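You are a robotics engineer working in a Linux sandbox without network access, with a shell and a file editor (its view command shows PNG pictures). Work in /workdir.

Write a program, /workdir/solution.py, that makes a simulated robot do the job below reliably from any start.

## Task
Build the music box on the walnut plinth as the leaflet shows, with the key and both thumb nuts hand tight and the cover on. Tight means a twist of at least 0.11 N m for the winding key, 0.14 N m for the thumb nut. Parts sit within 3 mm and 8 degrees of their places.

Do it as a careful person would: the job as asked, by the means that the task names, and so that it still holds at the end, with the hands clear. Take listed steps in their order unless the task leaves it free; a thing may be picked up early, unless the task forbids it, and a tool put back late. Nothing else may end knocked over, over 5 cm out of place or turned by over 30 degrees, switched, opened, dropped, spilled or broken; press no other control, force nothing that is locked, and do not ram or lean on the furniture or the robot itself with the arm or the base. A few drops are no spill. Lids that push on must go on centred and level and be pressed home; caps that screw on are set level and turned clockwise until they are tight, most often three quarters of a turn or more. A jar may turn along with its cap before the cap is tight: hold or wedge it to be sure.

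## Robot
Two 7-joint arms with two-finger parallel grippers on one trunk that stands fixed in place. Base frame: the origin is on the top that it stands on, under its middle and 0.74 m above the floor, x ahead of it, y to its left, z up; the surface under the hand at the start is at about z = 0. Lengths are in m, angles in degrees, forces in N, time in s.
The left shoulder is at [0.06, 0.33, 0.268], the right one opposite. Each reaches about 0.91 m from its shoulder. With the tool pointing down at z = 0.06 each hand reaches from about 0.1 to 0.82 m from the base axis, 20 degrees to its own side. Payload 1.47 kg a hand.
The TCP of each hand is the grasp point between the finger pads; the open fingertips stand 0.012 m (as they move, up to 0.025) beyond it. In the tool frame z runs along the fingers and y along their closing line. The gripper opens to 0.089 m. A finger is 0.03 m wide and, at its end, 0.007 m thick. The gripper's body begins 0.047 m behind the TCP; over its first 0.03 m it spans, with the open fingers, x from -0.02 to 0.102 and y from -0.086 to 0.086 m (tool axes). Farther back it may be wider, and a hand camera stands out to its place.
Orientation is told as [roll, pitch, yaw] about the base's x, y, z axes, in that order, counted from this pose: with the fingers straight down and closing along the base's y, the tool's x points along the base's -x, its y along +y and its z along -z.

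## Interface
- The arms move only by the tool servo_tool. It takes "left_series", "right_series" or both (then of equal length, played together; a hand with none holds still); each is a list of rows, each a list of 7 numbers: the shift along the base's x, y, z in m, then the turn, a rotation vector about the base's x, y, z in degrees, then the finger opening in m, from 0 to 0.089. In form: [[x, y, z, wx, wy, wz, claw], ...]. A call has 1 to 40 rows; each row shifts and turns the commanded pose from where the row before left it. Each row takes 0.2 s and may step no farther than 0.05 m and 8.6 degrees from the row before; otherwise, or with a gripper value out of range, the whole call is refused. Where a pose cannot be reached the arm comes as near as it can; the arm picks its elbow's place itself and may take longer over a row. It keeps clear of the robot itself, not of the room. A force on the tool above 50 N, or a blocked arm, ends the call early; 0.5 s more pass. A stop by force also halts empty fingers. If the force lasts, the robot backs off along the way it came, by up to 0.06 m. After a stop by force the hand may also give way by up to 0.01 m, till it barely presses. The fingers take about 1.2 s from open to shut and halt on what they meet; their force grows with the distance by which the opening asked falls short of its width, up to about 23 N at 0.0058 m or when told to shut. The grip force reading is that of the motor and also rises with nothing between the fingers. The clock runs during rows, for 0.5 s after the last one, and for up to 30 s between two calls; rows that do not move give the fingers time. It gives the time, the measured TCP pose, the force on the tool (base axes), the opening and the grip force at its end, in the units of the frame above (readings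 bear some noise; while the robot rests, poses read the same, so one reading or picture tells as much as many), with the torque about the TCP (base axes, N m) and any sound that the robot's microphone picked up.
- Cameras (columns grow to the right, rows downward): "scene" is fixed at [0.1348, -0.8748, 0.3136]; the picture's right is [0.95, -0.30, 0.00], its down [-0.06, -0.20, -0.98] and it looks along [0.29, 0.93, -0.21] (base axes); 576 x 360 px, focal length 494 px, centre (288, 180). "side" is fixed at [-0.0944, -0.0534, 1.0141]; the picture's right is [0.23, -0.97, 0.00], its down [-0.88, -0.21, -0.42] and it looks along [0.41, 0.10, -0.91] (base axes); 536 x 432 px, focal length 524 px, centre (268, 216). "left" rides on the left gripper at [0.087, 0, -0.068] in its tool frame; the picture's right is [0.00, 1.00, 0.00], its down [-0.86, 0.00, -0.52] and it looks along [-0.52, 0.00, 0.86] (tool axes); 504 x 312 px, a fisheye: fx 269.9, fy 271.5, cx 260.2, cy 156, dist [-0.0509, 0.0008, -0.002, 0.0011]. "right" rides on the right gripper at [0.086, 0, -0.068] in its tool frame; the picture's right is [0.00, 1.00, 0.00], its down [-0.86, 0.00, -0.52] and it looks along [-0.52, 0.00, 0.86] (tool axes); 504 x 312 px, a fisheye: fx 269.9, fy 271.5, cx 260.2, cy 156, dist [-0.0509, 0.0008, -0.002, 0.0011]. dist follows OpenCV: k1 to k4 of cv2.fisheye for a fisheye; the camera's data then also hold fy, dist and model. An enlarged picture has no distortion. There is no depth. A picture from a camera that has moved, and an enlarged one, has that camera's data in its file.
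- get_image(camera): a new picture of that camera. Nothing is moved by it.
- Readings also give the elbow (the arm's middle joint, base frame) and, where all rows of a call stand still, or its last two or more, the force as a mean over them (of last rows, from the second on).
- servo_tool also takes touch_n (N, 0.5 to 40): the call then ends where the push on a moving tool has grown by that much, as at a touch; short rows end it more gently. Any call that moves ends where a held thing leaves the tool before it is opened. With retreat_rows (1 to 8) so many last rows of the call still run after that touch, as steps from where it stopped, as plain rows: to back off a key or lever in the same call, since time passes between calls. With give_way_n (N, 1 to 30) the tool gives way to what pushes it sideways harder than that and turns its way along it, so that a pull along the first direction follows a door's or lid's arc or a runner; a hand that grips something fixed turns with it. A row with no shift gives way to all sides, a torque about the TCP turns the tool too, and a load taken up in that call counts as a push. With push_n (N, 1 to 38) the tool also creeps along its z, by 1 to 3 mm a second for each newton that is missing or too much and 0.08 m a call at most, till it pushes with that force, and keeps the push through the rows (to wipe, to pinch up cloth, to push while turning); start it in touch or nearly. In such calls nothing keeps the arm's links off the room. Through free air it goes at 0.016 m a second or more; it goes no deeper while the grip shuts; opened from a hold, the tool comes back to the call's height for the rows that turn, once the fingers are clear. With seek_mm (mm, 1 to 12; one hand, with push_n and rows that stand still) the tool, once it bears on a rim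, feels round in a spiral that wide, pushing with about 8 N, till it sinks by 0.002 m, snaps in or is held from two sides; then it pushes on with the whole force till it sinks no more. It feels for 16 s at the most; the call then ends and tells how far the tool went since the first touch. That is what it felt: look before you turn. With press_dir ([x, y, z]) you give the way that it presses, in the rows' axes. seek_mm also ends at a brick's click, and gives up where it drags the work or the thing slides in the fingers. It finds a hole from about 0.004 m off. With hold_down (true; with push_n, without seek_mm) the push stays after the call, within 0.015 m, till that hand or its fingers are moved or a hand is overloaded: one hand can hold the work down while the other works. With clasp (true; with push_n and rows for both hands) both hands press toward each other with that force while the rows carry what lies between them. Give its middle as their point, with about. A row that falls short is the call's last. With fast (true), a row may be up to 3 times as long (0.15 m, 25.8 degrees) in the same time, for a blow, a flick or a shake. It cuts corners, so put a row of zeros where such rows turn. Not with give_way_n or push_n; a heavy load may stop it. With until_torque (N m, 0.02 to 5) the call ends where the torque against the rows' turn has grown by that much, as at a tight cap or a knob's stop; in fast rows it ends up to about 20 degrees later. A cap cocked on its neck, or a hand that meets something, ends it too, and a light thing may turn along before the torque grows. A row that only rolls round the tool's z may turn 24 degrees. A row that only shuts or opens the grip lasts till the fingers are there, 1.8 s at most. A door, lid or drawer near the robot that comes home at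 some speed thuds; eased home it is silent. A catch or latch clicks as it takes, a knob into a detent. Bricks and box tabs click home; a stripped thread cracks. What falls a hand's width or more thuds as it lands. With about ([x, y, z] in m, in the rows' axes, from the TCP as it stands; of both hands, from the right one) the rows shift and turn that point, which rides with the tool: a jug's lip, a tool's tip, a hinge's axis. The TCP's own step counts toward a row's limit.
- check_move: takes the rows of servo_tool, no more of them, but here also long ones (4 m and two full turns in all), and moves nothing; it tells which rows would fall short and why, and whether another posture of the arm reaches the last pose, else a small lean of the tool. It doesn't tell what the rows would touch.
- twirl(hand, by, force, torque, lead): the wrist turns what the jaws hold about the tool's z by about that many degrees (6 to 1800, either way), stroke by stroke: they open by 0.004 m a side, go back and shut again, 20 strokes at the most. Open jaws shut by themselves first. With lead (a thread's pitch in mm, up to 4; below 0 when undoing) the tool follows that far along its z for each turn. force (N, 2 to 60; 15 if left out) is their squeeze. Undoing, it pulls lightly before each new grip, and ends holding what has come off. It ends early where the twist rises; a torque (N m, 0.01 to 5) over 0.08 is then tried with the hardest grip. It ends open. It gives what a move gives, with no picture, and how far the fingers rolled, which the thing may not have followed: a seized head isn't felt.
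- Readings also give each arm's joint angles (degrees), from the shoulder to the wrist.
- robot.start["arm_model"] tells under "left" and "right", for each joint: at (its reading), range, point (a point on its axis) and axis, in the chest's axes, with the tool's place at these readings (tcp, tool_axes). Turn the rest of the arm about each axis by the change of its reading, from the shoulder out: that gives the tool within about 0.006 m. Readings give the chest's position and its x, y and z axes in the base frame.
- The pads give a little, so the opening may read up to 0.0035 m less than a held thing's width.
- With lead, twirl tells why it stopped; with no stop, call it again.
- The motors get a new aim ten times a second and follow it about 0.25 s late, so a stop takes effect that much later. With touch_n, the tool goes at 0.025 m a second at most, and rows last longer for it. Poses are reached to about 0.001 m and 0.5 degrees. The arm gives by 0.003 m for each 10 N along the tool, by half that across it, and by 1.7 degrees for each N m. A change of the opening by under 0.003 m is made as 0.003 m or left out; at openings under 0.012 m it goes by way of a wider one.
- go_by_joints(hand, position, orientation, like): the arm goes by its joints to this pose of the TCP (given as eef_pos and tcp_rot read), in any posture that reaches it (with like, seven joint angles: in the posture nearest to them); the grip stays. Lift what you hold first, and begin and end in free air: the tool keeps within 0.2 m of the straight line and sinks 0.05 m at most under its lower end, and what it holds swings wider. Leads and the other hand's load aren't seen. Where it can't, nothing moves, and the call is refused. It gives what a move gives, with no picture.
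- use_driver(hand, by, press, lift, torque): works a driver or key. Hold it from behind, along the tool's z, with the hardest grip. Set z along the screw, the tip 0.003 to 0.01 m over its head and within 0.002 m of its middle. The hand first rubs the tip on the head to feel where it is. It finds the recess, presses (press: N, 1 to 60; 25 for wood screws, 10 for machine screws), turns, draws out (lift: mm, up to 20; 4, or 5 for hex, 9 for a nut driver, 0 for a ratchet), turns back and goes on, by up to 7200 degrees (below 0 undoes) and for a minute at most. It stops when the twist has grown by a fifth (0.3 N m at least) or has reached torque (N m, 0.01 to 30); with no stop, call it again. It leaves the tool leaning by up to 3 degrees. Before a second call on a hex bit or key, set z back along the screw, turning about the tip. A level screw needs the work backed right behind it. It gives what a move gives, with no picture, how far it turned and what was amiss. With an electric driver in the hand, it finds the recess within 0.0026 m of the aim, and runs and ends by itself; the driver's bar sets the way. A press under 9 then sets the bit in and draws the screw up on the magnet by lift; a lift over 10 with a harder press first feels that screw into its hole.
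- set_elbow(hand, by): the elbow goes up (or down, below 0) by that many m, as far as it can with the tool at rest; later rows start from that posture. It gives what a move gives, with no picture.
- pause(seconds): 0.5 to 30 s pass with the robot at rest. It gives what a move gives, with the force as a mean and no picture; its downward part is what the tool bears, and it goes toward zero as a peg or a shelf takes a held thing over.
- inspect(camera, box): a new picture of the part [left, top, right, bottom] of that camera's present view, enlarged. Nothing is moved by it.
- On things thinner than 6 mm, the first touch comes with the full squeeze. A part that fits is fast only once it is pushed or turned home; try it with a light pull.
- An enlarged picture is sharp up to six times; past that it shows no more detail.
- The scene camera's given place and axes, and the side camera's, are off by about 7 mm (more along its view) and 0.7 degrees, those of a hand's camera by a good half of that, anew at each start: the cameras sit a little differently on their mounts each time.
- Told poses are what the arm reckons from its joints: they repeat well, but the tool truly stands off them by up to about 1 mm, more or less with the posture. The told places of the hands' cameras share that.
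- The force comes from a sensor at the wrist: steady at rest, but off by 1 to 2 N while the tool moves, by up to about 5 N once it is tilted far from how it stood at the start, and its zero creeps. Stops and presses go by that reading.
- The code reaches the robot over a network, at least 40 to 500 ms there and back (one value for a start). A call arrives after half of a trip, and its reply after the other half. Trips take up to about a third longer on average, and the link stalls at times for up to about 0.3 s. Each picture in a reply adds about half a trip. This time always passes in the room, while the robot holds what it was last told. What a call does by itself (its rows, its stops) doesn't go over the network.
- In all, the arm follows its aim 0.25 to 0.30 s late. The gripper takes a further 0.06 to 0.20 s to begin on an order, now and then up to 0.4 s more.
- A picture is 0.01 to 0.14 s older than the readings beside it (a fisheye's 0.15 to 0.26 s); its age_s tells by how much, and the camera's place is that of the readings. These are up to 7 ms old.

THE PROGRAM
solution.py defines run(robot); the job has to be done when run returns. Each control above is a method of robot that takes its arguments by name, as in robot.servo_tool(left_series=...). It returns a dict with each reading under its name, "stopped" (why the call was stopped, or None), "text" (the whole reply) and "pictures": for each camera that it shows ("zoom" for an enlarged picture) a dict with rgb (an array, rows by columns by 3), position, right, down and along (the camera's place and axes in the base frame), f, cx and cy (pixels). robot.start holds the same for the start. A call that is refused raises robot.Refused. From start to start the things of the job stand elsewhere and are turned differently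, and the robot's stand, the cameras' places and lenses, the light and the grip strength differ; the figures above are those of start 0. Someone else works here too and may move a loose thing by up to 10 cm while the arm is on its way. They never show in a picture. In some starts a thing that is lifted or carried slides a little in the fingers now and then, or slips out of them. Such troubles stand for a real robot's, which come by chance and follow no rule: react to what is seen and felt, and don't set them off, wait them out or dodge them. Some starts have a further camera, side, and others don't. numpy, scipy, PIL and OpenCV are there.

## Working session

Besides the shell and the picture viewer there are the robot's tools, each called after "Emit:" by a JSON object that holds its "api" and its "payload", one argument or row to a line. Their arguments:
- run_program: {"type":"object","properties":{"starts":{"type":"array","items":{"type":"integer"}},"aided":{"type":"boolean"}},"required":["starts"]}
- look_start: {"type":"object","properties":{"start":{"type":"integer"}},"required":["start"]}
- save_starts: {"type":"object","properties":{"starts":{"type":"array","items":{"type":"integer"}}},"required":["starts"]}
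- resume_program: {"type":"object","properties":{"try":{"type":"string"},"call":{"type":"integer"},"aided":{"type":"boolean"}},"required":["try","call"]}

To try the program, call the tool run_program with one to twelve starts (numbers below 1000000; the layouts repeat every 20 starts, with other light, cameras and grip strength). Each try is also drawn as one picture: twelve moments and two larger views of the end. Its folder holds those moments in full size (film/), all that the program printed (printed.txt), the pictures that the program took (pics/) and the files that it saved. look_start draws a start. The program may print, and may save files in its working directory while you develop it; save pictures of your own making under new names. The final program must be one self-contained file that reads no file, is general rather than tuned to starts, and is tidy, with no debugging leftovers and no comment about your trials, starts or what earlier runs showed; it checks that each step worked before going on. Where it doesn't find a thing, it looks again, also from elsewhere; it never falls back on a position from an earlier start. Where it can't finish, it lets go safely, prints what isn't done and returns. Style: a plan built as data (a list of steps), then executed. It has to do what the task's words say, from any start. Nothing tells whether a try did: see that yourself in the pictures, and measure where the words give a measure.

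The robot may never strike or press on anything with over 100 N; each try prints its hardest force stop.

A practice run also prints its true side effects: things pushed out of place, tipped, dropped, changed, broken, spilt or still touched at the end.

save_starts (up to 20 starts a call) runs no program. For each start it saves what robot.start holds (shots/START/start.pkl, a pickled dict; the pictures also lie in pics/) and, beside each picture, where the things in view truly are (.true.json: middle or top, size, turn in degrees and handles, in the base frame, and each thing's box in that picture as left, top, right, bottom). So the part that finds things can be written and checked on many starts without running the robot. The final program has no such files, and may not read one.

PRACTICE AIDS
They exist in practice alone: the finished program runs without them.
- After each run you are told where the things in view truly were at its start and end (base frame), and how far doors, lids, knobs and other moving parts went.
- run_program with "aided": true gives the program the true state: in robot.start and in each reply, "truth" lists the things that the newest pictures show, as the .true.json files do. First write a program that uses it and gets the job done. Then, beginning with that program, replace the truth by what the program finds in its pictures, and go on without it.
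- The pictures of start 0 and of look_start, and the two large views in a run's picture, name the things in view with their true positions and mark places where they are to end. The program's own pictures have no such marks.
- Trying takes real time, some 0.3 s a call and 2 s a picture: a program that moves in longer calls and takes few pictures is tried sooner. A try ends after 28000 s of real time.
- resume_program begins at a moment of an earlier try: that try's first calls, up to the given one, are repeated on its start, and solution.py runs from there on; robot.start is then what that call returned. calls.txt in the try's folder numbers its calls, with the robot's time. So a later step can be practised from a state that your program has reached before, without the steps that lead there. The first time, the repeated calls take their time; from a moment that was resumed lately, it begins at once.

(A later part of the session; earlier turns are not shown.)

```bash
cd /workdir; cat src/c_parts.py src/d_fit.py
```

```text
# ---------------------------------------------------------------------------
# The parts of the music box and what stands round them (mm)
# ---------------------------------------------------------------------------

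STUDS = ((-14, -21), (36, -21))
ARBOR = (-54, 8)
ALONG_X, ALONG_Y = (2, 0, 1), (0, 2, 1)


def peg(radius, zs, at):
    return lathe([(radius, zs[0]), (radius, zs[1] - 1), (radius - 1, zs[1])], 'steel', at)


def fork(x, y, foot, slot, stuff):
    prongs = [[(y + s * u, slot + v) for u, v in ((3, 0), (8, 0), (8, 10), (5.6, 10), (3, 6))] for s in (1, -1)]
    return [block((x - 2, x + 2), (y - 8, y + 8), (foot, slot), stuff)] + [
        prism(prong, (x - 2, x + 2), stuff, ALONG_X) for prong in prongs]


def rectangle(x, y, z):
    return [(x, y, z), (-x, y, z), (-x, -y, z), (x, -y, z)]


def plinth_shape():
    platform = Solid([rectangle(81, 41, 18), rectangle(81, 41, 22), rectangle(79, 39, 24)], 'walnut')
    return Shape([pillow(95, 55, (3, 18), 3, 'walnut'), platform] + [peg(3, (24, 60), at) for at in STUDS], spacing=1.5)


def bedplate_shape():
    solids = [block((-75, 75), (-29, 29), (0, 6), 'brass'), block((-23.9, 45.9), (-27.9, -14.1), (6, 10.8), 'brass'),
              peg(3, (6, 30), ARBOR), peg(2, (6, 14), (66, 1)), peg(2, (6, 14), (66, 15))]
    solids += fork(-30, 12, 6, 19, 'brass') + fork(52, 12, 6, 19, 'brass')
    return Shape(solids, [hole(3.4, 10.8, at) for at in STUDS] + [hole(3.4, 0, at, -1) for at in STUDS], 1.2)


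def barrel_shape():
    return Shape([lathe([(17, 0), (17, 3)], 'brass'), lathe([(16.55, 3), (16.55, 16)], 'steel')],
                 [hole(4.15, 16), hole(4.15, 0, facing=-1)], 0.7)


def key_shape():
    wing = np.array([(0, 10.05), (5.3, 10.05), (15, 12.7), (16.6, 14.6), (16.6, 19.6), (15.6, 21.7), (13.2, 22.7), (0, 19.6)])
    return Shape([lathe([(6, 0), (6, 10)], 'brass')] + [
        prism(wing * (s, 1), (-2.4, 2.4), 'brass', ALONG_Y, True) for s in (1, -1)], [hole(3.9, 0, facing=-1)], 0.5)


def cylinder_shape():
    pieces = [([(10.8, -32), (10.8, 34.6)], 'brass'), ([(12.3, -35), (12.3, -32)], 'steel'),
              ([(4, -38), (4, 38)], 'brass'), ([(2, -44), (2.5, -43.5), (2.5, 43.5), (2, 44)], 'steel')]
    return Shape([lathe(profile, stuff, axes=ALONG_X) for profile, stuff in pieces], spacing=0.8)


def governor_shape():
    return Shape([block((-6.9, 6.9), (-12.9, 12.9), zs, 'blue') for zs in ((0, 9.85), (10.15, 19.6))] + [
        lathe([(1.5, 19.6), (1.5, 34)], 'steel'), block((-1, 1), (-10.9, 10.9), (24, 32.6), 'brass')], spacing=0.7)


def comb_shape():
    return Shape([block((-34.82, 34.82), (-6.8, 6.8), (0, 10), 'steel'), block((-29.9, 32.9), (6.8, 20.7), (8.5, 10), 'steel')],
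                 [hole(3.55, z, (x, 0), facing) for x in (-25, 25) for z, facing in ((10, 1), (0, -1))])


def nut_shape():
    return Shape([lathe([(6.5, 0), (6.5, 8)], 'brass'), lathe([(11.05, 8), (11.05, 18)], 'brass')],
                 [hole(3.25, 18), hole(3.5, 0, facing=-1)], 0.5)


def cover_shape():
    shell = Solid([oblong(85, 45, 4, 0), oblong(85, 45, 4, 59), oblong(84.2, 44.2, 3.5, 61), oblong(82, 42, 2, 62)], 'clear', True)
    knob = [lathe([(4.8, 62), (4.8, 67)], 'brass'), lathe([(8.9, 67), (8.9, 75), (7, 77)], 'brass')]
    inner_rim = np.array(rectangle(82.5, 42.5, 0)) * MM, np.array([-Y, X, Y, -X])
    return Shape([shell] + knob, [inner_rim])


def movement_board_shape():
    rails = [block((x - 5, x + 5), (24, 72), (8, 17), 'board') for x in (-53, 53)]
    return Shape([block((-100, 100), (-95, 95), (0, 8), 'board'), lathe([(11, 8), (11, 12)], 'board', (66, -48))] + rails,
                 [hole(7, 12, (66, -48))], 2)


def cover_board_shape():
    solids = [block((-110, 110), (-115, 115), (0, 8), 'board'), block((26, 90), (-35, -21), (8, 16), 'board')]
    return Shape(solids + fork(-86, -22, 8, 21, 'board') + fork(-4, -22, 8, 21, 'board'), spacing=2)


def leaflet_shape():
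    sheet = prism([(-96, 4), (-92.3, 4), (56.2, 263.5), (53.3, 265)], (-210, 210), 'paper', ALONG_X)
    return Shape([block((-210, 210), (-96, 96), (0, 4), 'paper'), sheet], spacing=4)


def turns(axis, count):
    return [turn(axis * 360 * k / count) for k in range(count)]


def lying(rotvec, height):
    return shift(Z * height * MM) @ turn(rotvec)


@dataclass(frozen=True)
class Grip:
    """The fingers close along 'across' on the point 'at', their tips reaching 'depth' past it (mm)."""
    at: tuple
    across: tuple
    width: float
    depth: float


@dataclass(eq=False)
class Kind:
    """A shape, how it is gripped, the turns that leave it the same, and the ways it can lie on a flat."""
    shape: Shape
    grips: tuple = ()
    axis: np.ndarray = None
    folds: int = 1
    rests: tuple = (np.eye(4),)

    @property
    def twins(self):
        return turns(Z if self.axis is None else self.axis, self.folds)

    @property
    def floors(self):
        """The heights (mm) that it may lie at; what is not to be gripped stands flat on the table."""
        return (0, 8, 15, 24, 31) if self.grips else (0,)

    @property
    def lookalikes(self):
        """The turns that leave its outline much the same."""
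        rotvecs = np.outer((90, 180, 270), Z) if not self.grips else 180 * np.eye(3) if len(self.rests) > 1 else [180 * Z]
        return [np.eye(4)] + [turn(rotvec, self.shape.middle) for rotvec in rotvecs]


ROUND = 24
UPRIGHT = np.eye(4)
PLINTH = Kind(plinth_shape())
BEDPLATE = Kind(bedplate_shape(), (Grip((2, 0, 3), (0, 1, 0), 58, 2.3),))
BARREL = Kind(barrel_shape(), (Grip((0, 0, 10), (0, 1, 0), 33, 6),), Z, ROUND, (UPRIGHT, lying(X * 180, 16), lying(X * 90, 17)))
KEY = Kind(key_shape(), (Grip((0, 0, 17), (0, 1, 0), 5, 5), Grip((0, 0, 15), (1, 0, 0), 34, 4), Grip((0, 0, 5), (1, 0, 0), 12, 5)),
           Z, 2, (UPRIGHT, lying(X * 105, 8.4)))
CYLINDER = Kind(cylinder_shape(), (Grip((0, 0, 0), (0, 1, 0), 22, 8),), X, ROUND, (lying(X * 0, 11),))
GOVERNOR = Kind(governor_shape(), (Grip((0, 0, 13), (0, 1, 0), 26, 7),), Z, 2, (UPRIGHT, lying(Y * 90, 7), lying(X * 90, 13)))
COMB = Kind(comb_shape(), (Grip((0, 0, 5.5), (1, 0, 0), 70, 4.5),), rests=(UPRIGHT, lying(X * 180, 10), lying(X * 90, 6.8)))
NUT = Kind(nut_shape(), (Grip((0, 0, 14), (0, 1, 0), 22, 4.5),), Z, ROUND, (UPRIGHT, lying(X * 180, 18), lying(X * 90, 11)))
COVER = Kind(cover_shape(), tuple(Grip((0, 0, 72), across, 18, 7.5) for across in ((0, 1, 0), (1, 0, 0))), Z, 2)

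# Everything on the table, in the order in which it is searched for: large things first.
KINDS = {'leaflet': Kind(leaflet_shape()), 'plinth': PLINTH, 'bedplate': BEDPLATE, 'cover': COVER, 'comb': COMB,
         'cylinder': CYLINDER, 'spring barrel': BARREL, 'first thumb nut': NUT, 'second thumb nut': NUT, 'winding key': KEY,
         'governor': GOVERNOR, 'cover board': Kind(cover_board_shape()), 'movement board': Kind(movement_board_shape())}

ARM_FOOT = Shape([lathe([(62, 0), (62, 10)], 'robot'), lathe([(48, 10), (45, 150)], 'robot')], spacing=3)
ROBOT_FEET = [(ARM_FOOT, shift((0.06, 0.33, 0))), (ARM_FOOT, shift((0.06, -0.33, 0))),
              (Shape([lathe([(50, 0), (50, 45)], 'robot')], spacing=3), np.eye(4))]


def fingertip(opening):
    """How far the fingertips stand beyond the TCP at this opening (both in mm)."""
    return np.interp(opening, (0, 14, 22, 33, 45, 58, 70, 89), (24.4, 25, 25, 24.6, 23.7, 21.4, 18.9, 12))


@functools.lru_cache(None)
def gripper_shape(opening):
    """The gripper in the tool frame at an opening in whole mm. Its camera does not hide things from itself."""
    pad, tip = opening / 2, fingertip(opening)
    out, back = (np.interp(opening, (0, 20, 58, 89), v) for v in ((50, 58, 74, 86), (-46, -48, -56, -66)))
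    solids = [Solid([rectangle(20, 48, -47), rectangle(37, 50, -140), rectangle(40, 40, -190)], 'robot'),
              block((-56, -30), (-18, 18), (-115, -75), 'robot'),
              prism([(96, -62), (109, -85), (85, -101), (35, -130), (35, -118), (71, -76)], (-14, 14), 'clear', ALONG_Y)]
    for s in (1, -1):
        link = [(pad, tip - 40), (pad + 17, tip - 42), (out, back), (out, back - 12), (45, -92), (0.75 * pad, -50)]
        solids += [block((-15.3, 15.3), (s * pad, s * (pad + 7)), (tip - 40, tip), 'robot'),
                   block((-14, 14), (s * (pad + 7), s * (pad + 13)), (tip - 42, tip - 15), 'robot'),
                   prism(cv2.convexHull(np.float32(link))[:, 0] * (s, 1), (-16, 16), 'robot', ALONG_X)]
    return Shape(solids, spacing=2.5)


def open_fingers_shape():
    """The outline of the wide open fingers in the tool frame: pads, plates and ribs."""
    layers = ((14.4, -25.6, 10.9, 44.4, 47.5), (15, -28.6, 12.35, 47.5, 52.1), (7, -28.6, -1.9, 52.1, 59.1))
    shape = Shape([prism([(x, z + (back + tip) / 2) for x, z, _ in oblong(half, (tip - back) / 2, 2, 0)],
                         (s * inner, s * outer), 'robot', ALONG_Y) for half, back, tip, inner, outer in layers for s in (1, -1)],
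                  spacing=0.7)
    shape.crease[:] = False
    return shape


OPEN_FINGERS = open_fingers_shape()


# ---------------------------------------------------------------------------
# Pictures, and fitting shapes to their edges
# ---------------------------------------------------------------------------

class View:
    """An undistorted picture, the camera's pose, and the things (shape, pose) that block its sight."""

    def __init__(self, picture, camera, blockers=()):
        self.rgb, self.f = picture['rgb'], picture['f']
        self.centre = np.array([picture['cx'], picture['cy']]) - 0.5
        self.size = np.array(self.rgb.shape[1::-1])
        self.camera, self.blockers = camera, list(blockers)
        r, g, b = cv2.split(np.log(self.rgb.astype(np.float32) + 12))
        self.tones = cv2.merge([0.3 * r + 0.55 * g + 0.15 * b, 1.6 * (r - g), 1.1 * (g - b)])
        self.blurred = {}

    @property
    def eye(self):
        return self.camera[:3, 3]

    def project(self, points):
        c = (points - self.eye) @ self.camera[:3, :3]
        depth = np.maximum(c[..., 2], 1e-3)
        return self.centre + self.f * c[..., :2] / depth[..., None], depth

    def rays(self, uv):
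        c = (np.asarray(uv, float) - self.centre) / self.f
        return np.concatenate([c, np.ones_like(c[..., :1])], -1) @ self.camera[:3, :3].T

    def on_level(self, uv, z):
        rays = self.rays(uv)
        return self.eye + rays * ((z - self.eye[2]) / np.minimum(rays[..., 2:], -1e-3))

    def inside(self, uv, margin=3):
        return ((uv > margin) & (uv < self.size - 1 - margin)).all(-1)

    def unblocked(self, points, others=()):
        free = np.ones(len(points), bool)
        for shape, T in itertools.chain(self.blockers, others):
            if free.any():
                back = inverse(T)
                free[free] = ~shape.opaque.hides(apply(back, points[free]), apply(back, self.eye), 0.3 * MM)
        return free

    def smooth(self, sigma):
        sigma = round(2 * sigma) / 2
        if sigma not in self.blurred:
            self.blurred[sigma] = cv2.GaussianBlur(self.tones, (0, 0), sigma)
        return self.blurred[sigma]


def sample(image, uv):
    return cv2.remap(image, uv.astype(np.float32), None, cv2.INTER_LINEAR, borderMode=cv2.BORDER_REPLICATE)


class Edges:
    """The picture's edges found across each visible edge point of a shape, within reach (m) of it."""

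    def __init__(self, view, shape, T, reach, others=(), most=500):
        index = shape.visible(apply(inverse(T), view.eye))
        inside = view.inside(view.project(apply(T, shape.points[index]))[0])
        index = index[inside][::1 + inside.sum() // most]
        unblocked = view.unblocked(apply(T, shape.points[index]), others)
        self.share = inside.mean() * unblocked.mean() if len(index) else 0.0
        index = index[unblocked]
        points = apply(T, shape.points[index])
        uv, depth = view.project(points)
        along = view.project(points + 1e-4 * shape.tangents[index] @ T[:3, :3].T)[0] - uv
        foreshortened = np.linalg.norm(along, axis=1) * depth / (1e-4 * view.f)
        self.view, self.index, self.points, self.uv = view, index, points, uv
        self.weights = shape.weights[index] * np.minimum(1, foreshortened)
        along = unit(along)
        self.across = along[:, ::-1] * (1, -1)
        self.pixel = depth / view.f
        if not len(index):
            self.offsets = self.strength = np.zeros((0, 1))
            self.gradient, self.step = np.zeros((0, 3)), 1
            return
        c = (uv - view.centre) / view.f
        self.gradient = np.column_stack([self.across, -(self.across * c).sum(1)]) @ view.camera[:3, :3].T
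        self.step = step = max(1.0, reach / np.median(self.pixel) / 9)
        half = int(np.clip(reach / np.median(self.pixel) / step, 4, 9)) + 2
        ticks = np.arange(-half, half + 1) * step
        line = uv[:, None] + ticks[:, None] * self.across[:, None]
        image = view.smooth(max(1.0, 0.7 * step))
        left, mid, right = (sample(image, line + s * step * along[:, None]) for s in (-1.5, 0, 1.5))
        profile = (left + mid + right) / 3
        rise = np.linalg.norm(profile[:, 2:] - profile[:, :-2], axis=-1)
        aslant = np.linalg.norm(right - left, axis=-1)[:, 2:-2] / 1.5
        before, here, after = rise[:, :-2], rise[:, 1:-1], rise[:, 2:]
        peak = (here > before) & (here >= after) & view.inside(line[:, 2:-2], 1)
        nudge = 0.5 * (before - after) / np.minimum(before - 2 * here + after, -1e-9)
        self.offsets = (ticks[2:-2] + step * np.where(peak, nudge, 0)) * self.pixel[:, None]
        self.strength = peak * here ** 2 / (here ** 2 + 0.05 ** 2) * np.exp(-(aslant / (0.45 * here + 1e-6)) ** 2)

    def jacobian(self, about):
        """How the points move across their edges with a shift and a turn (rad) about a point."""
        return np.hstack([self.gradient, np.cross(self.points - about, self.gradient)])

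    def match(self, moved, sigma):
        """The likeliest offset of each edge, once the points have moved so far, and the trust in it."""
        sigma = np.maximum(sigma, 0.6 * self.pixel)[:, None]
        w = self.strength * np.exp(-0.5 * ((self.offsets - moved[:, None]) / sigma) ** 2)
        total = w.sum(1)
        return (w * self.offsets).sum(1) / (total + 1e-9), self.weights * total / (total + 0.25)

    def support(self, sigma):
        sigma = np.maximum(sigma, 0.8 * self.pixel)[:, None]
        return (self.strength * np.exp(-0.5 * (self.offsets / sigma) ** 2)).max(1)


def twist(step, about):
    return shift(step[:3]) @ turn(np.degrees(step[3:]), about)


def stiffness(shifts, turns, axes=np.eye(3)):
    """A prior on a pose from its spreads (mm, degrees) along and about the given axes."""
    spread = np.concatenate([np.broadcast_to(shifts, 3) * MM, np.radians(np.broadcast_to(turns, 3))])
    rotate = np.kron(np.eye(2), axes)
    return rotate @ np.diag(spread ** -2.0) @ rotate.T


EDGE_NOISE = 0.8 * MM


def best_step(found, jacobians, prior, drift, reach):
    """The change of some unknowns that brings the edge points nearest to the edges found."""
    step = np.zeros(len(prior))
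    for sigma in reach * np.array([0.6, 0.5, 0.4, 0.3, 0.25, 0.2, 0.2]):
        H, g = prior.copy(), -prior @ drift
        for edges, J in zip(found, jacobians):
            target, trust = edges.match(J @ step, sigma)
            trust = trust / EDGE_NOISE ** 2
            H += J.T @ (J * trust[:, None])
            g += J.T @ (target * trust)
        step = np.linalg.solve(H, g)
    return step


def fit(shape, T, views, reaches, prior, others=()):
    """Moves a shape from pose T onto the edges in the views, looking so many mm to each side in turn."""
    anchor = T
    for reach in np.array(reaches) * MM:
        about = apply(T, shape.middle)
        found = [Edges(view, shape, T, reach, others) for view in views]
        step = best_step(found, [edges.jacobian(about) for edges in found], prior, offset(anchor, T, shape.middle), reach)
        T = twist(step, about) @ T
    return T


def fit_camera(sights, others):
    """Moves a camera on its mount, and some shapes, until all its views agree; tells the move in the camera's axes.

    A sight is a shape, its pose, the prior on that and the views that show it."""
    shapes, poses, priors, views = map(list, zip(*sights))
    prior, moved = linalg.block_diag(stiffness(3, 0.5), *priors), np.eye(4)
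    for reach in np.array((6, 4, 3, 2, 1.5, 1, 1)) * MM:
        found, jacobians, middles = [], [], [apply(T, shape.middle) for shape, T in zip(shapes, poses)]
        for k, (shape, T) in enumerate(zip(shapes, poses)):
            for view in views[k]:
                found.append(Edges(view, shape, T, reach, [other for other in others if other[0] is not shape]))
                J = np.zeros((len(found[-1].points), len(prior)))
                J[:, :6] = -found[-1].jacobian(view.eye) @ np.kron(np.eye(2), view.camera[:3, :3])
                J[:, 6 * k + 6:6 * k + 12] = found[-1].jacobian(middles[k])
                jacobians.append(J)
        drift = np.pad(offset(np.eye(4), moved, np.zeros(3)), (0, len(prior) - 6))
        steps = best_step(found, jacobians, prior, drift, reach).reshape(-1, 6)
        poses = [twist(step, middle) @ T for step, middle, T in zip(steps[1:], middles, poses)]
        moved = moved @ twist(steps[0], np.zeros(3))
        for view in set().union(*views):
            view.camera = view.camera @ twist(steps[0], np.zeros(3))
    return moved


def edge_score(shape, T, views, others=()):
    """The share of the shape's visible edges that the views bear out."""
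    found = [Edges(v, shape, T, 0.9 * MM, others) for v in views]
    total = sum(e.weights.sum() for e in found)
    return sum(e.support(0.3 * MM) @ e.weights for e in found) / (total + 5)


def in_sight(shape, T, views, others=()):
    """How much of a shape's outline the views could show, added up."""
    return sum(Edges(v, shape, T, MM, others, 100).share for v in views)


def offset(A, B, point):
    """The shift of a point of a thing, and the thing's turn (rad), from pose A to pose B."""
    return np.concatenate([apply(B, point) - apply(A, point), np.radians(turn_between(A, B))])
```

```bash
cd /workdir; cat src/e_find.py src/f_arm.py src/g_hand.py
```

```text
# ---------------------------------------------------------------------------
# Searching views from above for a kind of thing
# ---------------------------------------------------------------------------

# The range of each stuff's red-over-green and green-over-blue tones.
STUFFS = {'brass': ((-0.2, 1.5), (0.52, 3)), 'steel': ((-0.2, 0.17), (-0.15, 0.16)), 'blue': ((-2, 0), (-2, 0)),
          'walnut': ((0.42, 1.2), (0, 0.27)), 'board': ((0.1, 0.3), (0.26, 0.45)), 'paper': ((0, 0.18), (0.08, 0.22))}
CELL, LAYER, SLANTS = 2 * MM, 4 * MM, 8


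def likeness(tones, stuff):
    """How well the tones suit a stuff, from 0 to 1; glare may be any metal."""
    low, high = np.array(STUFFS[stuff], np.float32).T
    beyond = np.maximum(low - tones[..., 1:], tones[..., 1:] - high).max(-1)
    glare = np.clip((tones[..., 0] - 5.35) * 5, 0, 0.7) * (stuff in ('brass', 'steel'))
    return np.maximum(np.clip(1 - beyond / 0.1, 0, 1), glare)


def stuff_score(shape, T, views, others=()):
    """How well the views' colours suit what the shape is made of."""
    votes = {}
    for view in views:
        for stuff, points in shape.bodies(apply(inverse(T), view.eye)):
            points = apply(T, points)
            uv = view.project(points)[0]
            uv = uv[view.inside(uv) & view.unblocked(points, others)]
            if len(uv):
                votes.setdefault(stuff, []).extend(likeness(sample(view.smooth(1), uv[None]), stuff)[0])
    return sum(np.mean(v) * len(v) ** 0.5 for v in votes.values()) / (sum(len(v) ** 0.5 for v in votes.values()) + 0.1)


class Chart:
    """The edges, by their slant, and the colours of some views, carried onto level planes at any height."""

    def __init__(self, views):
        self.views, self.sheets, self.layers = views, [self.sheet(view) for view in views], {}
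        self.low = np.min([low for low, _ in self.sheets], 0)
        self.size = np.max([np.int_((low - self.low) / CELL) + channels[0].shape for low, channels in self.sheets], 0)

    @staticmethod
    def sheet(view):
        """A view as if it looked straight down on the table: its corner, and its channels with what is seen last."""
        outline = view.on_level(view.size * np.array([(0, 0), (0, 1), (1, 0), (1, 1)]), 0)[:, :2]
        low, high = np.maximum(outline.min(0), view.eye[:2] - 0.4), np.minimum(outline.max(0), view.eye[:2] + 0.4)
        xs, ys = np.meshgrid(*(np.arange(a, b, CELL / 2) for a, b in zip(low, high)), indexing='ij')
        ground = np.stack([xs, ys, 0 * xs], -1)
        uv = view.project(ground)[0]
        tones = sample(view.smooth(np.clip(0.6 * MM * view.f / view.eye[2], 1, 4)), uv)
        seen = view.inside(uv[::6, ::6], 4)
        seen[seen] = view.unblocked(ground[::6, ::6][seen])
        seen = np.kron(ndimage.binary_erosion(seen, border_value=1), np.ones((6, 6), np.float32))[:len(xs), :xs.shape[1]]
        gx, gy = np.gradient(tones, axis=(0, 1))
        double = ((gx + 1j * gy) ** 2).sum(-1)
        strength = np.abs(double) / (np.abs(double) + 0.02 ** 2)
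        channels = []
        for slant in np.arange(SLANTS) * 2 * np.pi / SLANTS:
            response = np.float32(strength * np.maximum(0, np.cos(np.angle(double) - slant)) ** 2)
            response = cv2.GaussianBlur(response, (0, 0), 1)
            channels.append(1.5 * (response - cv2.blur(response, (21, 21))))
        channels += [likeness(tones, stuff) for stuff in STUFFS] + [1]
        return low, [np.float32(c * seen)[::2, ::2] for c in channels]

    def layer(self, height, channel):
        if (height, channel) not in self.layers:
            total = np.zeros(self.size, np.float32)
            for view, (low, channels) in zip(self.views, self.sheets):
                scale = view.eye[2] / max(0.03, view.eye[2] - height * LAYER)
                x, y = (view.eye[:2] + scale * (self.low - view.eye[:2]) - low) / CELL
                total += cv2.warpAffine(channels[channel], np.array([(scale, 0, y), (0, scale, x)]), tuple(self.size[::-1]),
                                        flags=cv2.INTER_LINEAR | cv2.WARP_INVERSE_MAP)
            self.layers[height, channel] = total if channel == -1 else np.int16(200 * total / np.maximum(self.layer(height, -1), 0.9))
        return self.layers[height, channel]

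    def mean(self, points, channels):
        """For each cell, the mean of what the channels show at the points, were they counted from that cell."""
        total = np.zeros(self.size, np.int16)
        cells = np.round(points / (CELL, CELL, LAYER)).astype(int)
        for (i, j, height), channel in zip(cells.tolist(), channels):
            n, m = self.size - (abs(i), abs(j))
            if n > 0 and m > 0:
                total[max(0, -i):, max(0, -j):][:n, :m] += self.layer(height, channel)[max(0, i):, max(0, j):][:n, :m]
        return total / np.float32(200 * max(1, len(points)))

    def guesses(self, kind, count):
        """The poses at which a kind's outline and colours fit best."""
        best, which, poses = np.full(self.size, -1, np.float32), np.zeros(self.size, int), []
        for rest in kind.rests:
            points, tangents, body, stuffs = template(kind, rest)
            upright = kind.axis is not None and abs(rest[2, :3] @ kind.axis) > 0.99
            around = int(np.clip(np.pi * kind.shape.radius / CELL, 24, 240))
            for yaw, floor in itertools.product(np.arange(0, 360 / (kind.folds if upright else 1), 360 / around), kind.floors):
                T = shift(Z * floor * MM) @ turn(Z * yaw)
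                slants = np.round((np.arctan2(tangents[:, 1], tangents[:, 0]) + np.radians(yaw + 90)) * SLANTS / np.pi).astype(int)
                score = self.mean(apply(T, points), slants % SLANTS) * (0.3 + self.mean(apply(T, body), stuffs))
                which[score > best] = len(poses)
                best = np.maximum(best, score)
                poses.append(T @ rest)
        peaks = np.argwhere(best == ndimage.maximum_filter(best, 5))
        peaks = peaks[np.argsort(-best[tuple(peaks.T)])[:count]]
        return [shift((*(self.low + CELL * peak), 0)) @ poses[which[tuple(peak)]] for peak in peaks]


def template(kind, rest):
    """Edge points and their directions, and inner points and their channels, of a resting thing seen from straight above."""
    shape, eye = kind.shape, apply(inverse(rest), 2 * Z)
    index = shape.visible(eye)
    tangents = shape.tangents[index] @ rest[:3, :3].T
    length = np.cumsum(shape.weights[index] * np.linalg.norm(tangents[:, :2], axis=1) ** 2)
    chosen = np.searchsorted(length, np.linspace(0, length[-1], 90, endpoint=False))
    inner = [(point, SLANTS + list(STUFFS).index(stuff)) for stuff, points in shape.bodies(eye) for point in points]
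    body, channels = zip(*inner[::1 + len(inner) // 25])
    return apply(rest, shape.points[index[chosen]]), tangents[chosen], apply(rest, body), channels


def merit(shape, T, views, others):
    """How well the views bear out a shape at a pose, by edges and by colours; 0 where it would lie in another thing."""
    body = apply(T, np.vstack([points for _, points, _ in shape.inner_points]))
    buried = np.any([other.hull.distance(apply(inverse(P), body)) < 0 for other, P in others] + [body[:, 2] < -2 * MM], 0)
    if buried.mean() > 0.3:
        return 0.0
    return (edge_score(shape, T, views, others) * (0.4 + 0.6 * stuff_score(shape, T, views, others))
            * min(1.0, 2 * in_sight(shape, T, views, others)))


def leeway(kind):
    """The prior on a roughly known pose."""
    return stiffness(5, 8) if kind.grips else stiffness((5, 5, 0.1), (0.01, 0.01, 6))


def refined(kind, starts, views, others):
    """(merit, pose) of a kind of thing, fitted to the views from each of the starting poses, the best first."""
    shape, found = kind.shape, []
    for T in starts:
        middle = apply(T, shape.middle)
        near = [v for v in views if v.inside(v.project(middle)[0], -v.f * shape.radius / v.eye[2])]
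        T = fit(shape, T, near, (6, 4, 3, 2, 1.5, 1, 0.7), leeway(kind), others)
        found.append((merit(shape, T, near, others), T))
    return sorted(found, key=lambda f: -f[0])


def turned_right(kind, T, views, others):
    """The merit and the pose of whichever of a pose's lookalikes fits best."""
    return refined(kind, [T @ lookalike for lookalike in kind.lookalikes], views, others)[0]


# ---------------------------------------------------------------------------
# Arm kinematics
# ---------------------------------------------------------------------------

# Rows of balls round the links of the upright left arm: link, from, to (from the shoulder), radius.
LINK_BALLS = [
    (0, (0, 0, -0.2), (0, 0, 0), 0.055),
    (1, (0, -0.08, 0), (0, -0.08, 0.12), 0.048),
    (1, (0, -0.03, 0.13), (0, 0, 0.19), 0.048),
    (2, (0.02, 0, 0.24), (0.0525, 0, 0.293), 0.052),
    (3, (0.0525, 0.085, 0.293), (-0.025, 0.085, 0.42), 0.046),
    (3, (-0.025, 0.03, 0.44), (-0.025, 0, 0.53), 0.046),
    (4, (-0.025, 0.05, 0.56), (-0.025, 0.06, 0.6355), 0.042),
    (5, (-0.025, 0, 0.6355), (-0.101, 0, 0.62), 0.046),
    (5, (-0.101, 0, 0.67), (-0.101, 0, 0.72), 0.044),
]
# Balls round the gripper, in the tool frame: middle and radius.
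GRIPPER_BALLS = [
    ((0, 0.02, -0.085), 0.042), ((0, -0.02, -0.085), 0.042), ((0, 0, -0.125), 0.048),
    ((-0.045, 0, -0.1), 0.03), ((0.087, 0, -0.072), 0.021), ((0.062, 0, -0.105), 0.018),
    ((0, 0.066, -0.055), 0.022), ((0, -0.066, -0.055), 0.022),
    ((0, 0.05, -0.01), 0.024), ((0, -0.05, -0.01), 0.024), ((0, 0, 0.005), 0.022),
]


class Chain:
    """One arm's joints as screw axes of its upright posture; works on many postures at once."""

    def __init__(self, model, chest, side):
        self.limits = np.array(model['range'], float)
        self.axes = unit(np.array(model['axis'], float)) @ chest[:3, :3].T
        self.points = apply(chest, model['point'])
        tool = chest @ pose(Rotation.from_matrix(np.array(model['tool_axes']).T).as_matrix(), model['tcp'])
        upright = self.links(-np.array([model['at']], float))[0]
        self.axes = np.einsum('kij,kj->ki', upright[:, :3, :3], self.axes)
        self.points = np.array([apply(T, p) for T, p in zip(upright, self.points)])
        self.tool = upright[6] @ tool
        self.shoulder = self.points[1]
        balls = [(link, self.shoulder + np.multiply(p, (1, side, 1)), r) for link, a, b, r in LINK_BALLS
                 for p in np.linspace(a, b, 1 + int(np.ceil(np.linalg.norm(np.subtract(a, b)) / 0.05)))]
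        balls += [(6, apply(self.tool, p), r) for p, r in GRIPPER_BALLS]
        self.ball_link, self.ball_middle, self.ball_radius = (np.array(c) for c in zip(*balls))

    def links(self, Q):
        steps = np.tile(np.eye(4), (len(Q), 7, 1, 1))
        turns = (np.radians(Q)[..., None] * self.axes).reshape(-1, 3)
        steps[..., :3, :3] = Rotation.from_rotvec(turns).as_matrix().reshape(-1, 7, 3, 3)
        steps[..., :3, 3] = self.points - np.einsum('nkij,kj->nki', steps[..., :3, :3], self.points)
        for k in range(1, 7):
            steps[:, k] = steps[:, k - 1] @ steps[:, k]
        return steps

    def tools(self, Q):
        return self.links(Q)[:, 6] @ self.tool

    def balls(self, Q):
        L = self.links(Q)[:, self.ball_link]
        return np.einsum('nbij,bj->nbi', L[..., :3, :3], self.ball_middle) + L[..., :3, 3]

    def solve(self, target, Q, swivel=None, rounds=40):
        """Postures near Q that reach the target; swivel is the rise of the elbow's axis."""
        Q = np.array(Q, float)
        for _ in range(rounds):
            L = self.links(Q)
            T = L[:, 6] @ self.tool
            axes = np.einsum('nkij,kj->nki', L[..., :3, :3], self.axes)
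            points = np.einsum('nkij,kj->nki', L[..., :3, :3], self.points) + L[..., :3, 3]
            J, error = np.zeros((len(Q), 7, 7)), np.zeros((len(Q), 7))
            J[..., :3] = np.cross(axes, T[:, None, :3, 3] - points)
            J[..., 3:6] = 0.3 * axes
            error[:, :3] = target[..., :3, 3] - T[:, :3, 3]
            error[:, 3:6] = 0.3 * Rotation.from_matrix(target[..., :3, :3] @ T[:, :3, :3].swapaxes(1, 2)).as_rotvec()
            miss = np.linalg.norm(error, axis=1)
            if swivel is not None:
                J[:, :3, 6] = 0.1 * np.cross(axes[:, :3], axes[:, 3:4])[..., 2]
                error[:, 6] = 0.1 * (swivel - axes[:, 3, 2])
            if np.abs(error).max() < 2e-5:
                break
            normal = J @ J.swapaxes(1, 2) + (2e-5 + 0.02 * miss ** 2)[:, None, None] * np.eye(7)
            step = np.degrees(np.linalg.solve(normal, J @ error[..., None])[..., 0])
            Q += step / np.maximum(1, np.abs(step).max(1, keepdims=True) / 30)
        Q[:, 6] = (Q[:, 6] + 180) % 360 - 180
        return Q, (miss < 5e-4) & (self.slack(Q).min(1) > 1)

    def slack(self, Q):
        return np.minimum(Q - self.limits[:, 0], self.limits[:, 1] - Q)

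    def postures(self, target):
        """A spread of postures, elbow in to elbow out, that reach the target."""
        wrist = target[:3, 3] - 0.2 * target[:3, 2] - self.shoulder
        heading = np.degrees(np.arctan2(wrist[1], wrist[0])) * self.axes[0, 2]
        swivel, swing, bend = (c.ravel() for c in np.meshgrid(np.linspace(-0.6, 0.6, 13), (-45, 0, 45), (-25, 25)))
        Q = np.array([(heading + s, b, -s, 130, 0, 50, 0) for s, b in zip(swing, bend)])
        roll = Rotation.from_matrix(target[:3, :3] @ self.tools(Q)[:, :3, :3].swapaxes(1, 2)).as_rotvec(degrees=True)
        Q[:, 6] = -roll[:, 2] * self.axes[6, 2]
        Q, good = self.solve(target, Q, swivel)
        return Q[good]


# ---------------------------------------------------------------------------
# The bench and the two hands
# ---------------------------------------------------------------------------

WIDE_OPEN = 0.089
OVERHEAD = 0.105    # nothing that lies about is this tall
MARGIN = 0.012


class Thing:
    """A thing on the table: its last pose, whether that still holds, and the places where it was sought in vain."""

    def __init__(self, name, kind):
        self.name, self.kind, self.shape = name, kind, kind.shape
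        self.pose, self.known, self.mounted, self.misses = shift(0.3 * X), False, kind is PLINTH, []

    @property
    def middle(self):
        return apply(self.pose, self.shape.middle)


class Bench:
    """The robot, its latest readings and what is known of the things on the table."""

    def __init__(self, robot):
        self.robot, self.readings = robot, robot.start
        self.things = {name: Thing(name, kind) for name, kind in KINDS.items()}
        self.plinth = self.things['plinth']
        self.hands = [Hand(self, 'left', 1), Hand(self, 'right', -1)]
        left, right = ((hand.side * hand.chain.balls(hand.joints[None])[0, :, 1] + hand.chain.ball_radius).max() for hand in self.hands)
        self.sides = (-max(0.75, right + 0.015), max(0.5, left + 0.015))
        self.random = np.random.default_rng(0)

    def call(self, control, **arguments):
        try:
            reply = getattr(self.robot, control)(**arguments)
        except self.robot.Refused as refusal:
            raise NoWay(f'{control} was refused: {refusal}') from refusal
        if 'left_eef_pos' in reply:
            self.readings = reply
        return reply

    def standing(self, *but):
        """Shape and pose of each thing whose place is known and that no hand holds."""
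        but += tuple(hand.held for hand in self.hands)
        return ROBOT_FEET + [(t.shape, t.pose) for t in self.things.values() if t.known and t not in but]

    def group(self, thing):
        """The things that move when this one does."""
        if thing.mounted and thing.kind in (PLINTH, BEDPLATE):
            return [t for t in self.things.values() if t.mounted]
        return [thing]

    def place(self, thing, T):
        group = self.group(thing)
        if self.plinth in group:
            T = upright(T, apply(T, thing.shape.middle))
        moved = T @ inverse(thing.pose)
        for t in group:
            t.pose, t.known = moved @ t.pose, True

    def forget(self, thing):
        for t in self.group(thing):
            t.known = False

    def looks(self, thing):
        """What a thing looks like, the plinth with all that is on it, and the other things that may hide it."""
        if thing is not self.plinth:
            return thing.kind, self.standing(thing)
        group = self.group(thing)
        return Kind(joined([(t.shape, inverse(thing.pose) @ t.pose) for t in group])), self.standing(*group)


class Hand:
    def __init__(self, bench, name, side):
        self.bench, self.name, self.side = bench, name, side
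        start = bench.readings
        self.chain = Chain(start['arm_model'][name], pose(np.array(start['chest axes']).T, start['chest position']), side)
        self.lens = lens = start['pictures'][name]
        axes = Rotation.from_matrix(np.column_stack([lens[k] for k in ('right', 'down', 'along')])).as_matrix()
        self.camera = inverse(self.pose) @ pose(axes, lens['position'])
        self.opening, self.held, self.hold, self.gripped, self.parked = WIDE_OPEN, None, None, 0.0, False

    def reading(self, what):
        return np.array(self.bench.readings[f'{self.name}_{what}'], float)

    @property
    def pose(self):
        axes = Rotation.from_euler('xyz', self.reading('tcp_rot'), degrees=True).as_matrix()
        return pose(axes @ DOWN[:3, :3], self.reading('eef_pos'))

    @property
    def joints(self):
        return self.reading('joint angles')

    @property
    def wound(self):
        """The angle of the last joint, counted clockwise as seen from behind the tool."""
        return self.joints[6] * np.sign(self.chain.axes[6] @ self.chain.tool[:3, 2])

    @property
    def width(self):
        return float(self.reading('grip_width'))

    @property
    def shape(self):
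        return gripper_shape(round(self.width / MM))

    @property
    def other(self):
        return next(hand for hand in self.bench.hands if hand is not self)

    def move(self, control, **arguments):
        """Calls a control, watching over the load; tells why it was stopped, if it was."""
        stopped, self.parked = self.bench.call(control, **arguments)['stopped'], False
        if self.held and ('left the tool' in (stopped or '') or self.width < 0.4 * self.gripped):
            thing = self.release()
            thing.pose[2, 3], thing.known = 0, False
            raise Trouble(f'the {thing.name} slipped out of the fingers')
        return stopped

    def release(self):
        """Notes that the load is no longer held."""
        thing, self.held = self.held, None
        thing.pose = self.pose @ self.hold
        return thing

    # Moves by rows

    def play(self, rows, **options):
        """Plays rows of shift and turn; tells why they were stopped, if they were."""
        rows = [[*map(float, row), self.opening] for row in rows]
        for first in range(0, len(rows), 40):
            stopped = self.move('servo_tool', **{f'{self.name}_series': rows[first:first + 40]}, **options)
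            if stopped:
                return stopped
        return None

    def glide(self, target, pace=0.02, point=(0, 0, 0), **options):
        """Takes a point of the tool straight to its target, by at most pace (m) a row. The arm aims in whole mm."""
        swing = turn_between(self.pose, target)
        swing *= np.linalg.norm(swing) > 0.5
        turned = turn(swing, self.pose[:3, 3]) @ self.pose
        move = np.round((apply(target, point) - apply(turned, point)) / MM * 0.999) * MM
        count = int(np.ceil(max(np.linalg.norm(move) / pace, np.linalg.norm(swing) / 5)))
        rest = [np.zeros(6)] if np.linalg.norm(move) > 3 * MM else []
        return self.play([np.concatenate([move, swing]) / count] * count + rest, **options) if count else None

    def settle(self, target, point=(0, 0, 0)):
        """Corrects the pose as finely as the arm can."""
        for _ in range(2):
            if np.abs(offset(self.pose, target, point) / (MM, MM, MM, 0.012, 0.012, 0.012)).max() > 0.6:
                self.glide(target, point=point)

    def roll(self, degrees, step=15, **options):
        """Turns the downward tool clockwise as seen from above."""
        count = int(np.ceil(abs(degrees) / step))
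        return self.play([(0, 0, 0, 0, 0, -degrees / count)] * count, **options) if count else None

    def open_to(self, opening):
        if opening != self.opening:
            self.opening = float(np.clip(opening, 0, WIDE_OPEN))
            self.play([np.zeros(6)])

    def pause(self, seconds=0.5):
        self.move('pause', seconds=seconds)

    # Moves by joints

    def room(self, Q, whole=True, alone=False):
        """For each posture, how far the arm stays from all else. The gripper counts only if whole, the other arm unless alone."""
        chain, bench = self.chain, self.bench
        balls, radius, link = chain.balls(Q), chain.ball_radius, chain.ball_link
        foot, foot_radius = balls[0, link == 0], radius[link == 0]
        balls, radius, link = balls[:, link > 0], radius[link > 0], link[link > 0]
        x, y, z = balls.transpose(2, 0, 1)
        others = self.other.chain.balls(self.other.joints[None])[0]
        waived = np.outer(link == 6, self.other.chain.ball_link == 6) * (not whole) + alone
        far = [bench.sides[1] - y, y - bench.sides[0], np.hypot(x + 0.2 * z - 0.01, y) - 0.055,
               (np.linalg.norm(balls[:, :, None] - others, axis=-1) - self.other.chain.ball_radius + waived).min(2),
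               (np.linalg.norm(balls[:, :, None] - foot, axis=-1) - foot_radius).min(2) + (link < 5)]
        near = [z] + [shape.hull.distance(apply(inverse(T), balls.reshape(-1, 3))).reshape(z.shape) for shape, T in bench.standing()]
        return (np.minimum(np.min(far, 0), np.min(near, 0) + (link == 6) * (not whole)) - radius).min(1)

    def load_clears(self, Q):
        """Whether the load, if there is one, stays well off the table and the things on it in all these postures."""
        if not self.held:
            return True
        load, standing = self.held.shape, self.bench.standing()
        return all(apply(T, load.corners)[:, 2].min() > MARGIN
                   and all(gap(load, T, shape, P, MARGIN) >= MARGIN for shape, P in standing)
                   for T in self.chain.tools(Q) @ self.hold)

    def postures(self, target, alone=False):
        """The postures that reach a pose and leave room, and their costs, the best first."""
        Q = self.chain.postures(target)
        if not len(Q):
            return Q, np.zeros(0)
        room, slack = self.room(Q, False, alone), self.chain.slack(Q)
        cost = (60 * np.maximum(0, 0.06 - room) + (np.maximum(0, 18 - slack) ** 2).sum(1) / 100
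                + (np.abs(Q[:, 2]) + np.abs(Q[:, 4])) / 120 + np.maximum(0, 20 - np.abs(Q[:, 5])) / 10)
        order = [k for k in np.argsort(cost) if room[k] > 0.004 and slack[k].min() > 4]
        return Q[order], cost[order]

    def raised(self, T, height):
        """This pose, lifted if need be until the gripper and its load are that high."""
        points = self.shape.corners
        if self.held:
            points = np.vstack([points, apply(self.hold, self.held.shape.corners)])
        return shift(Z * max(0, height - apply(T, points)[:, 2].min())) @ T

    def travel(self, target, least=0.0):
        """Rises, crosses over by the joints and arrives at or straight above the target, at least so far above."""
        postures = self.postures(target)[0][:8]
        for height in (0.045, 0.075) * bool(self.held) + (OVERHEAD, 0.14, 0.19, 0.26):
            begin, end = self.raised(self.pose, height), self.raised(shift(Z * least) @ target, height)
            (first,), reached = self.chain.solve(begin, [self.joints])
            if not reached[0] or not len(postures):
                continue
            for last, good in zip(*self.chain.solve(end, postures)):
                path = np.linspace(first, last, 4 + int(np.abs(last - first).max() / 3))
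                room = self.room(path)
                free = min(room[0] + (height > 0.15), room[-1]) > 3 * MM and room.min() > min(room[0] - MM, room[-1] - MM, MARGIN)
                if good and free and self.load_clears(path):
                    self.expect_free(self.glide(begin))
                    if self.jump(end, last):
                        return
        raise NoWay(f'the {self.name} arm finds no free way')

    def jump(self, target, like):
        angles = Rotation.from_matrix(target[:3, :3] @ DOWN[:3, :3]).as_euler('xyz', degrees=True)
        try:
            self.expect_free(self.move('go_by_joints', hand=self.name, position=target[:3, 3].tolist(),
                                       orientation=angles.tolist(), like=like.tolist()))
        except NoWay:
            return False
        return True

    def expect_free(self, stopped):
        if stopped:
            raise Trouble(f'the {self.name} arm was stopped: {stopped}')

    def go(self, target):
        self.travel(target)
        if np.linalg.norm(target[:3, 3] - self.pose[:3, 3]) > 2 * MM:
            self.expect_free(self.glide(target))

    def park(self):
        """Gets out of the other arm's way; a load is kept low."""
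        spot = (0.36, 0.34 * self.side, 0.1) if self.held else (0.3, 0.36 * self.side, 0.55)
        for yaw in (-20, 40, -80) * (not self.parked):
            try:
                self.travel(shift(spot) @ turn(Z * yaw * self.side) @ DOWN)
            except NoWay:
                self.glide(shift(Z * 0.04) @ self.pose, 5 * MM, touch_n=10)
            else:
                self.parked = True
                return

    # Pictures

    def look(self, point, radius):
        """An enlarged picture of what lies within a radius of a point."""
        self.pause()
        lens, (rows, columns) = self.lens, self.lens['rgb'].shape[:2]
        sight = apply(inverse(self.pose @ self.camera), point)
        angles = np.arctan2((np.hypot(*sight[:2]), radius * 2 ** 0.5), (sight[2], np.linalg.norm(sight)))
        reach, corner = lens['f'] * angles * (1 + lens['dist'][0] * angles ** 2)
        half = np.clip(corner / 2 ** 0.5, columns / 12, rows / 2)
        middle = np.clip((lens['cx'], lens['cy']) + reach * unit(sight[:2]), half, (columns - half, rows - half))
        reply = self.bench.call('inspect', camera=self.name, box=[*map(float, middle - half), *map(float, middle + half)])
        return View(reply['pictures']['zoom'], self.pose @ self.camera, [(hand.shape, hand.pose) for hand in self.bench.hands])
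```

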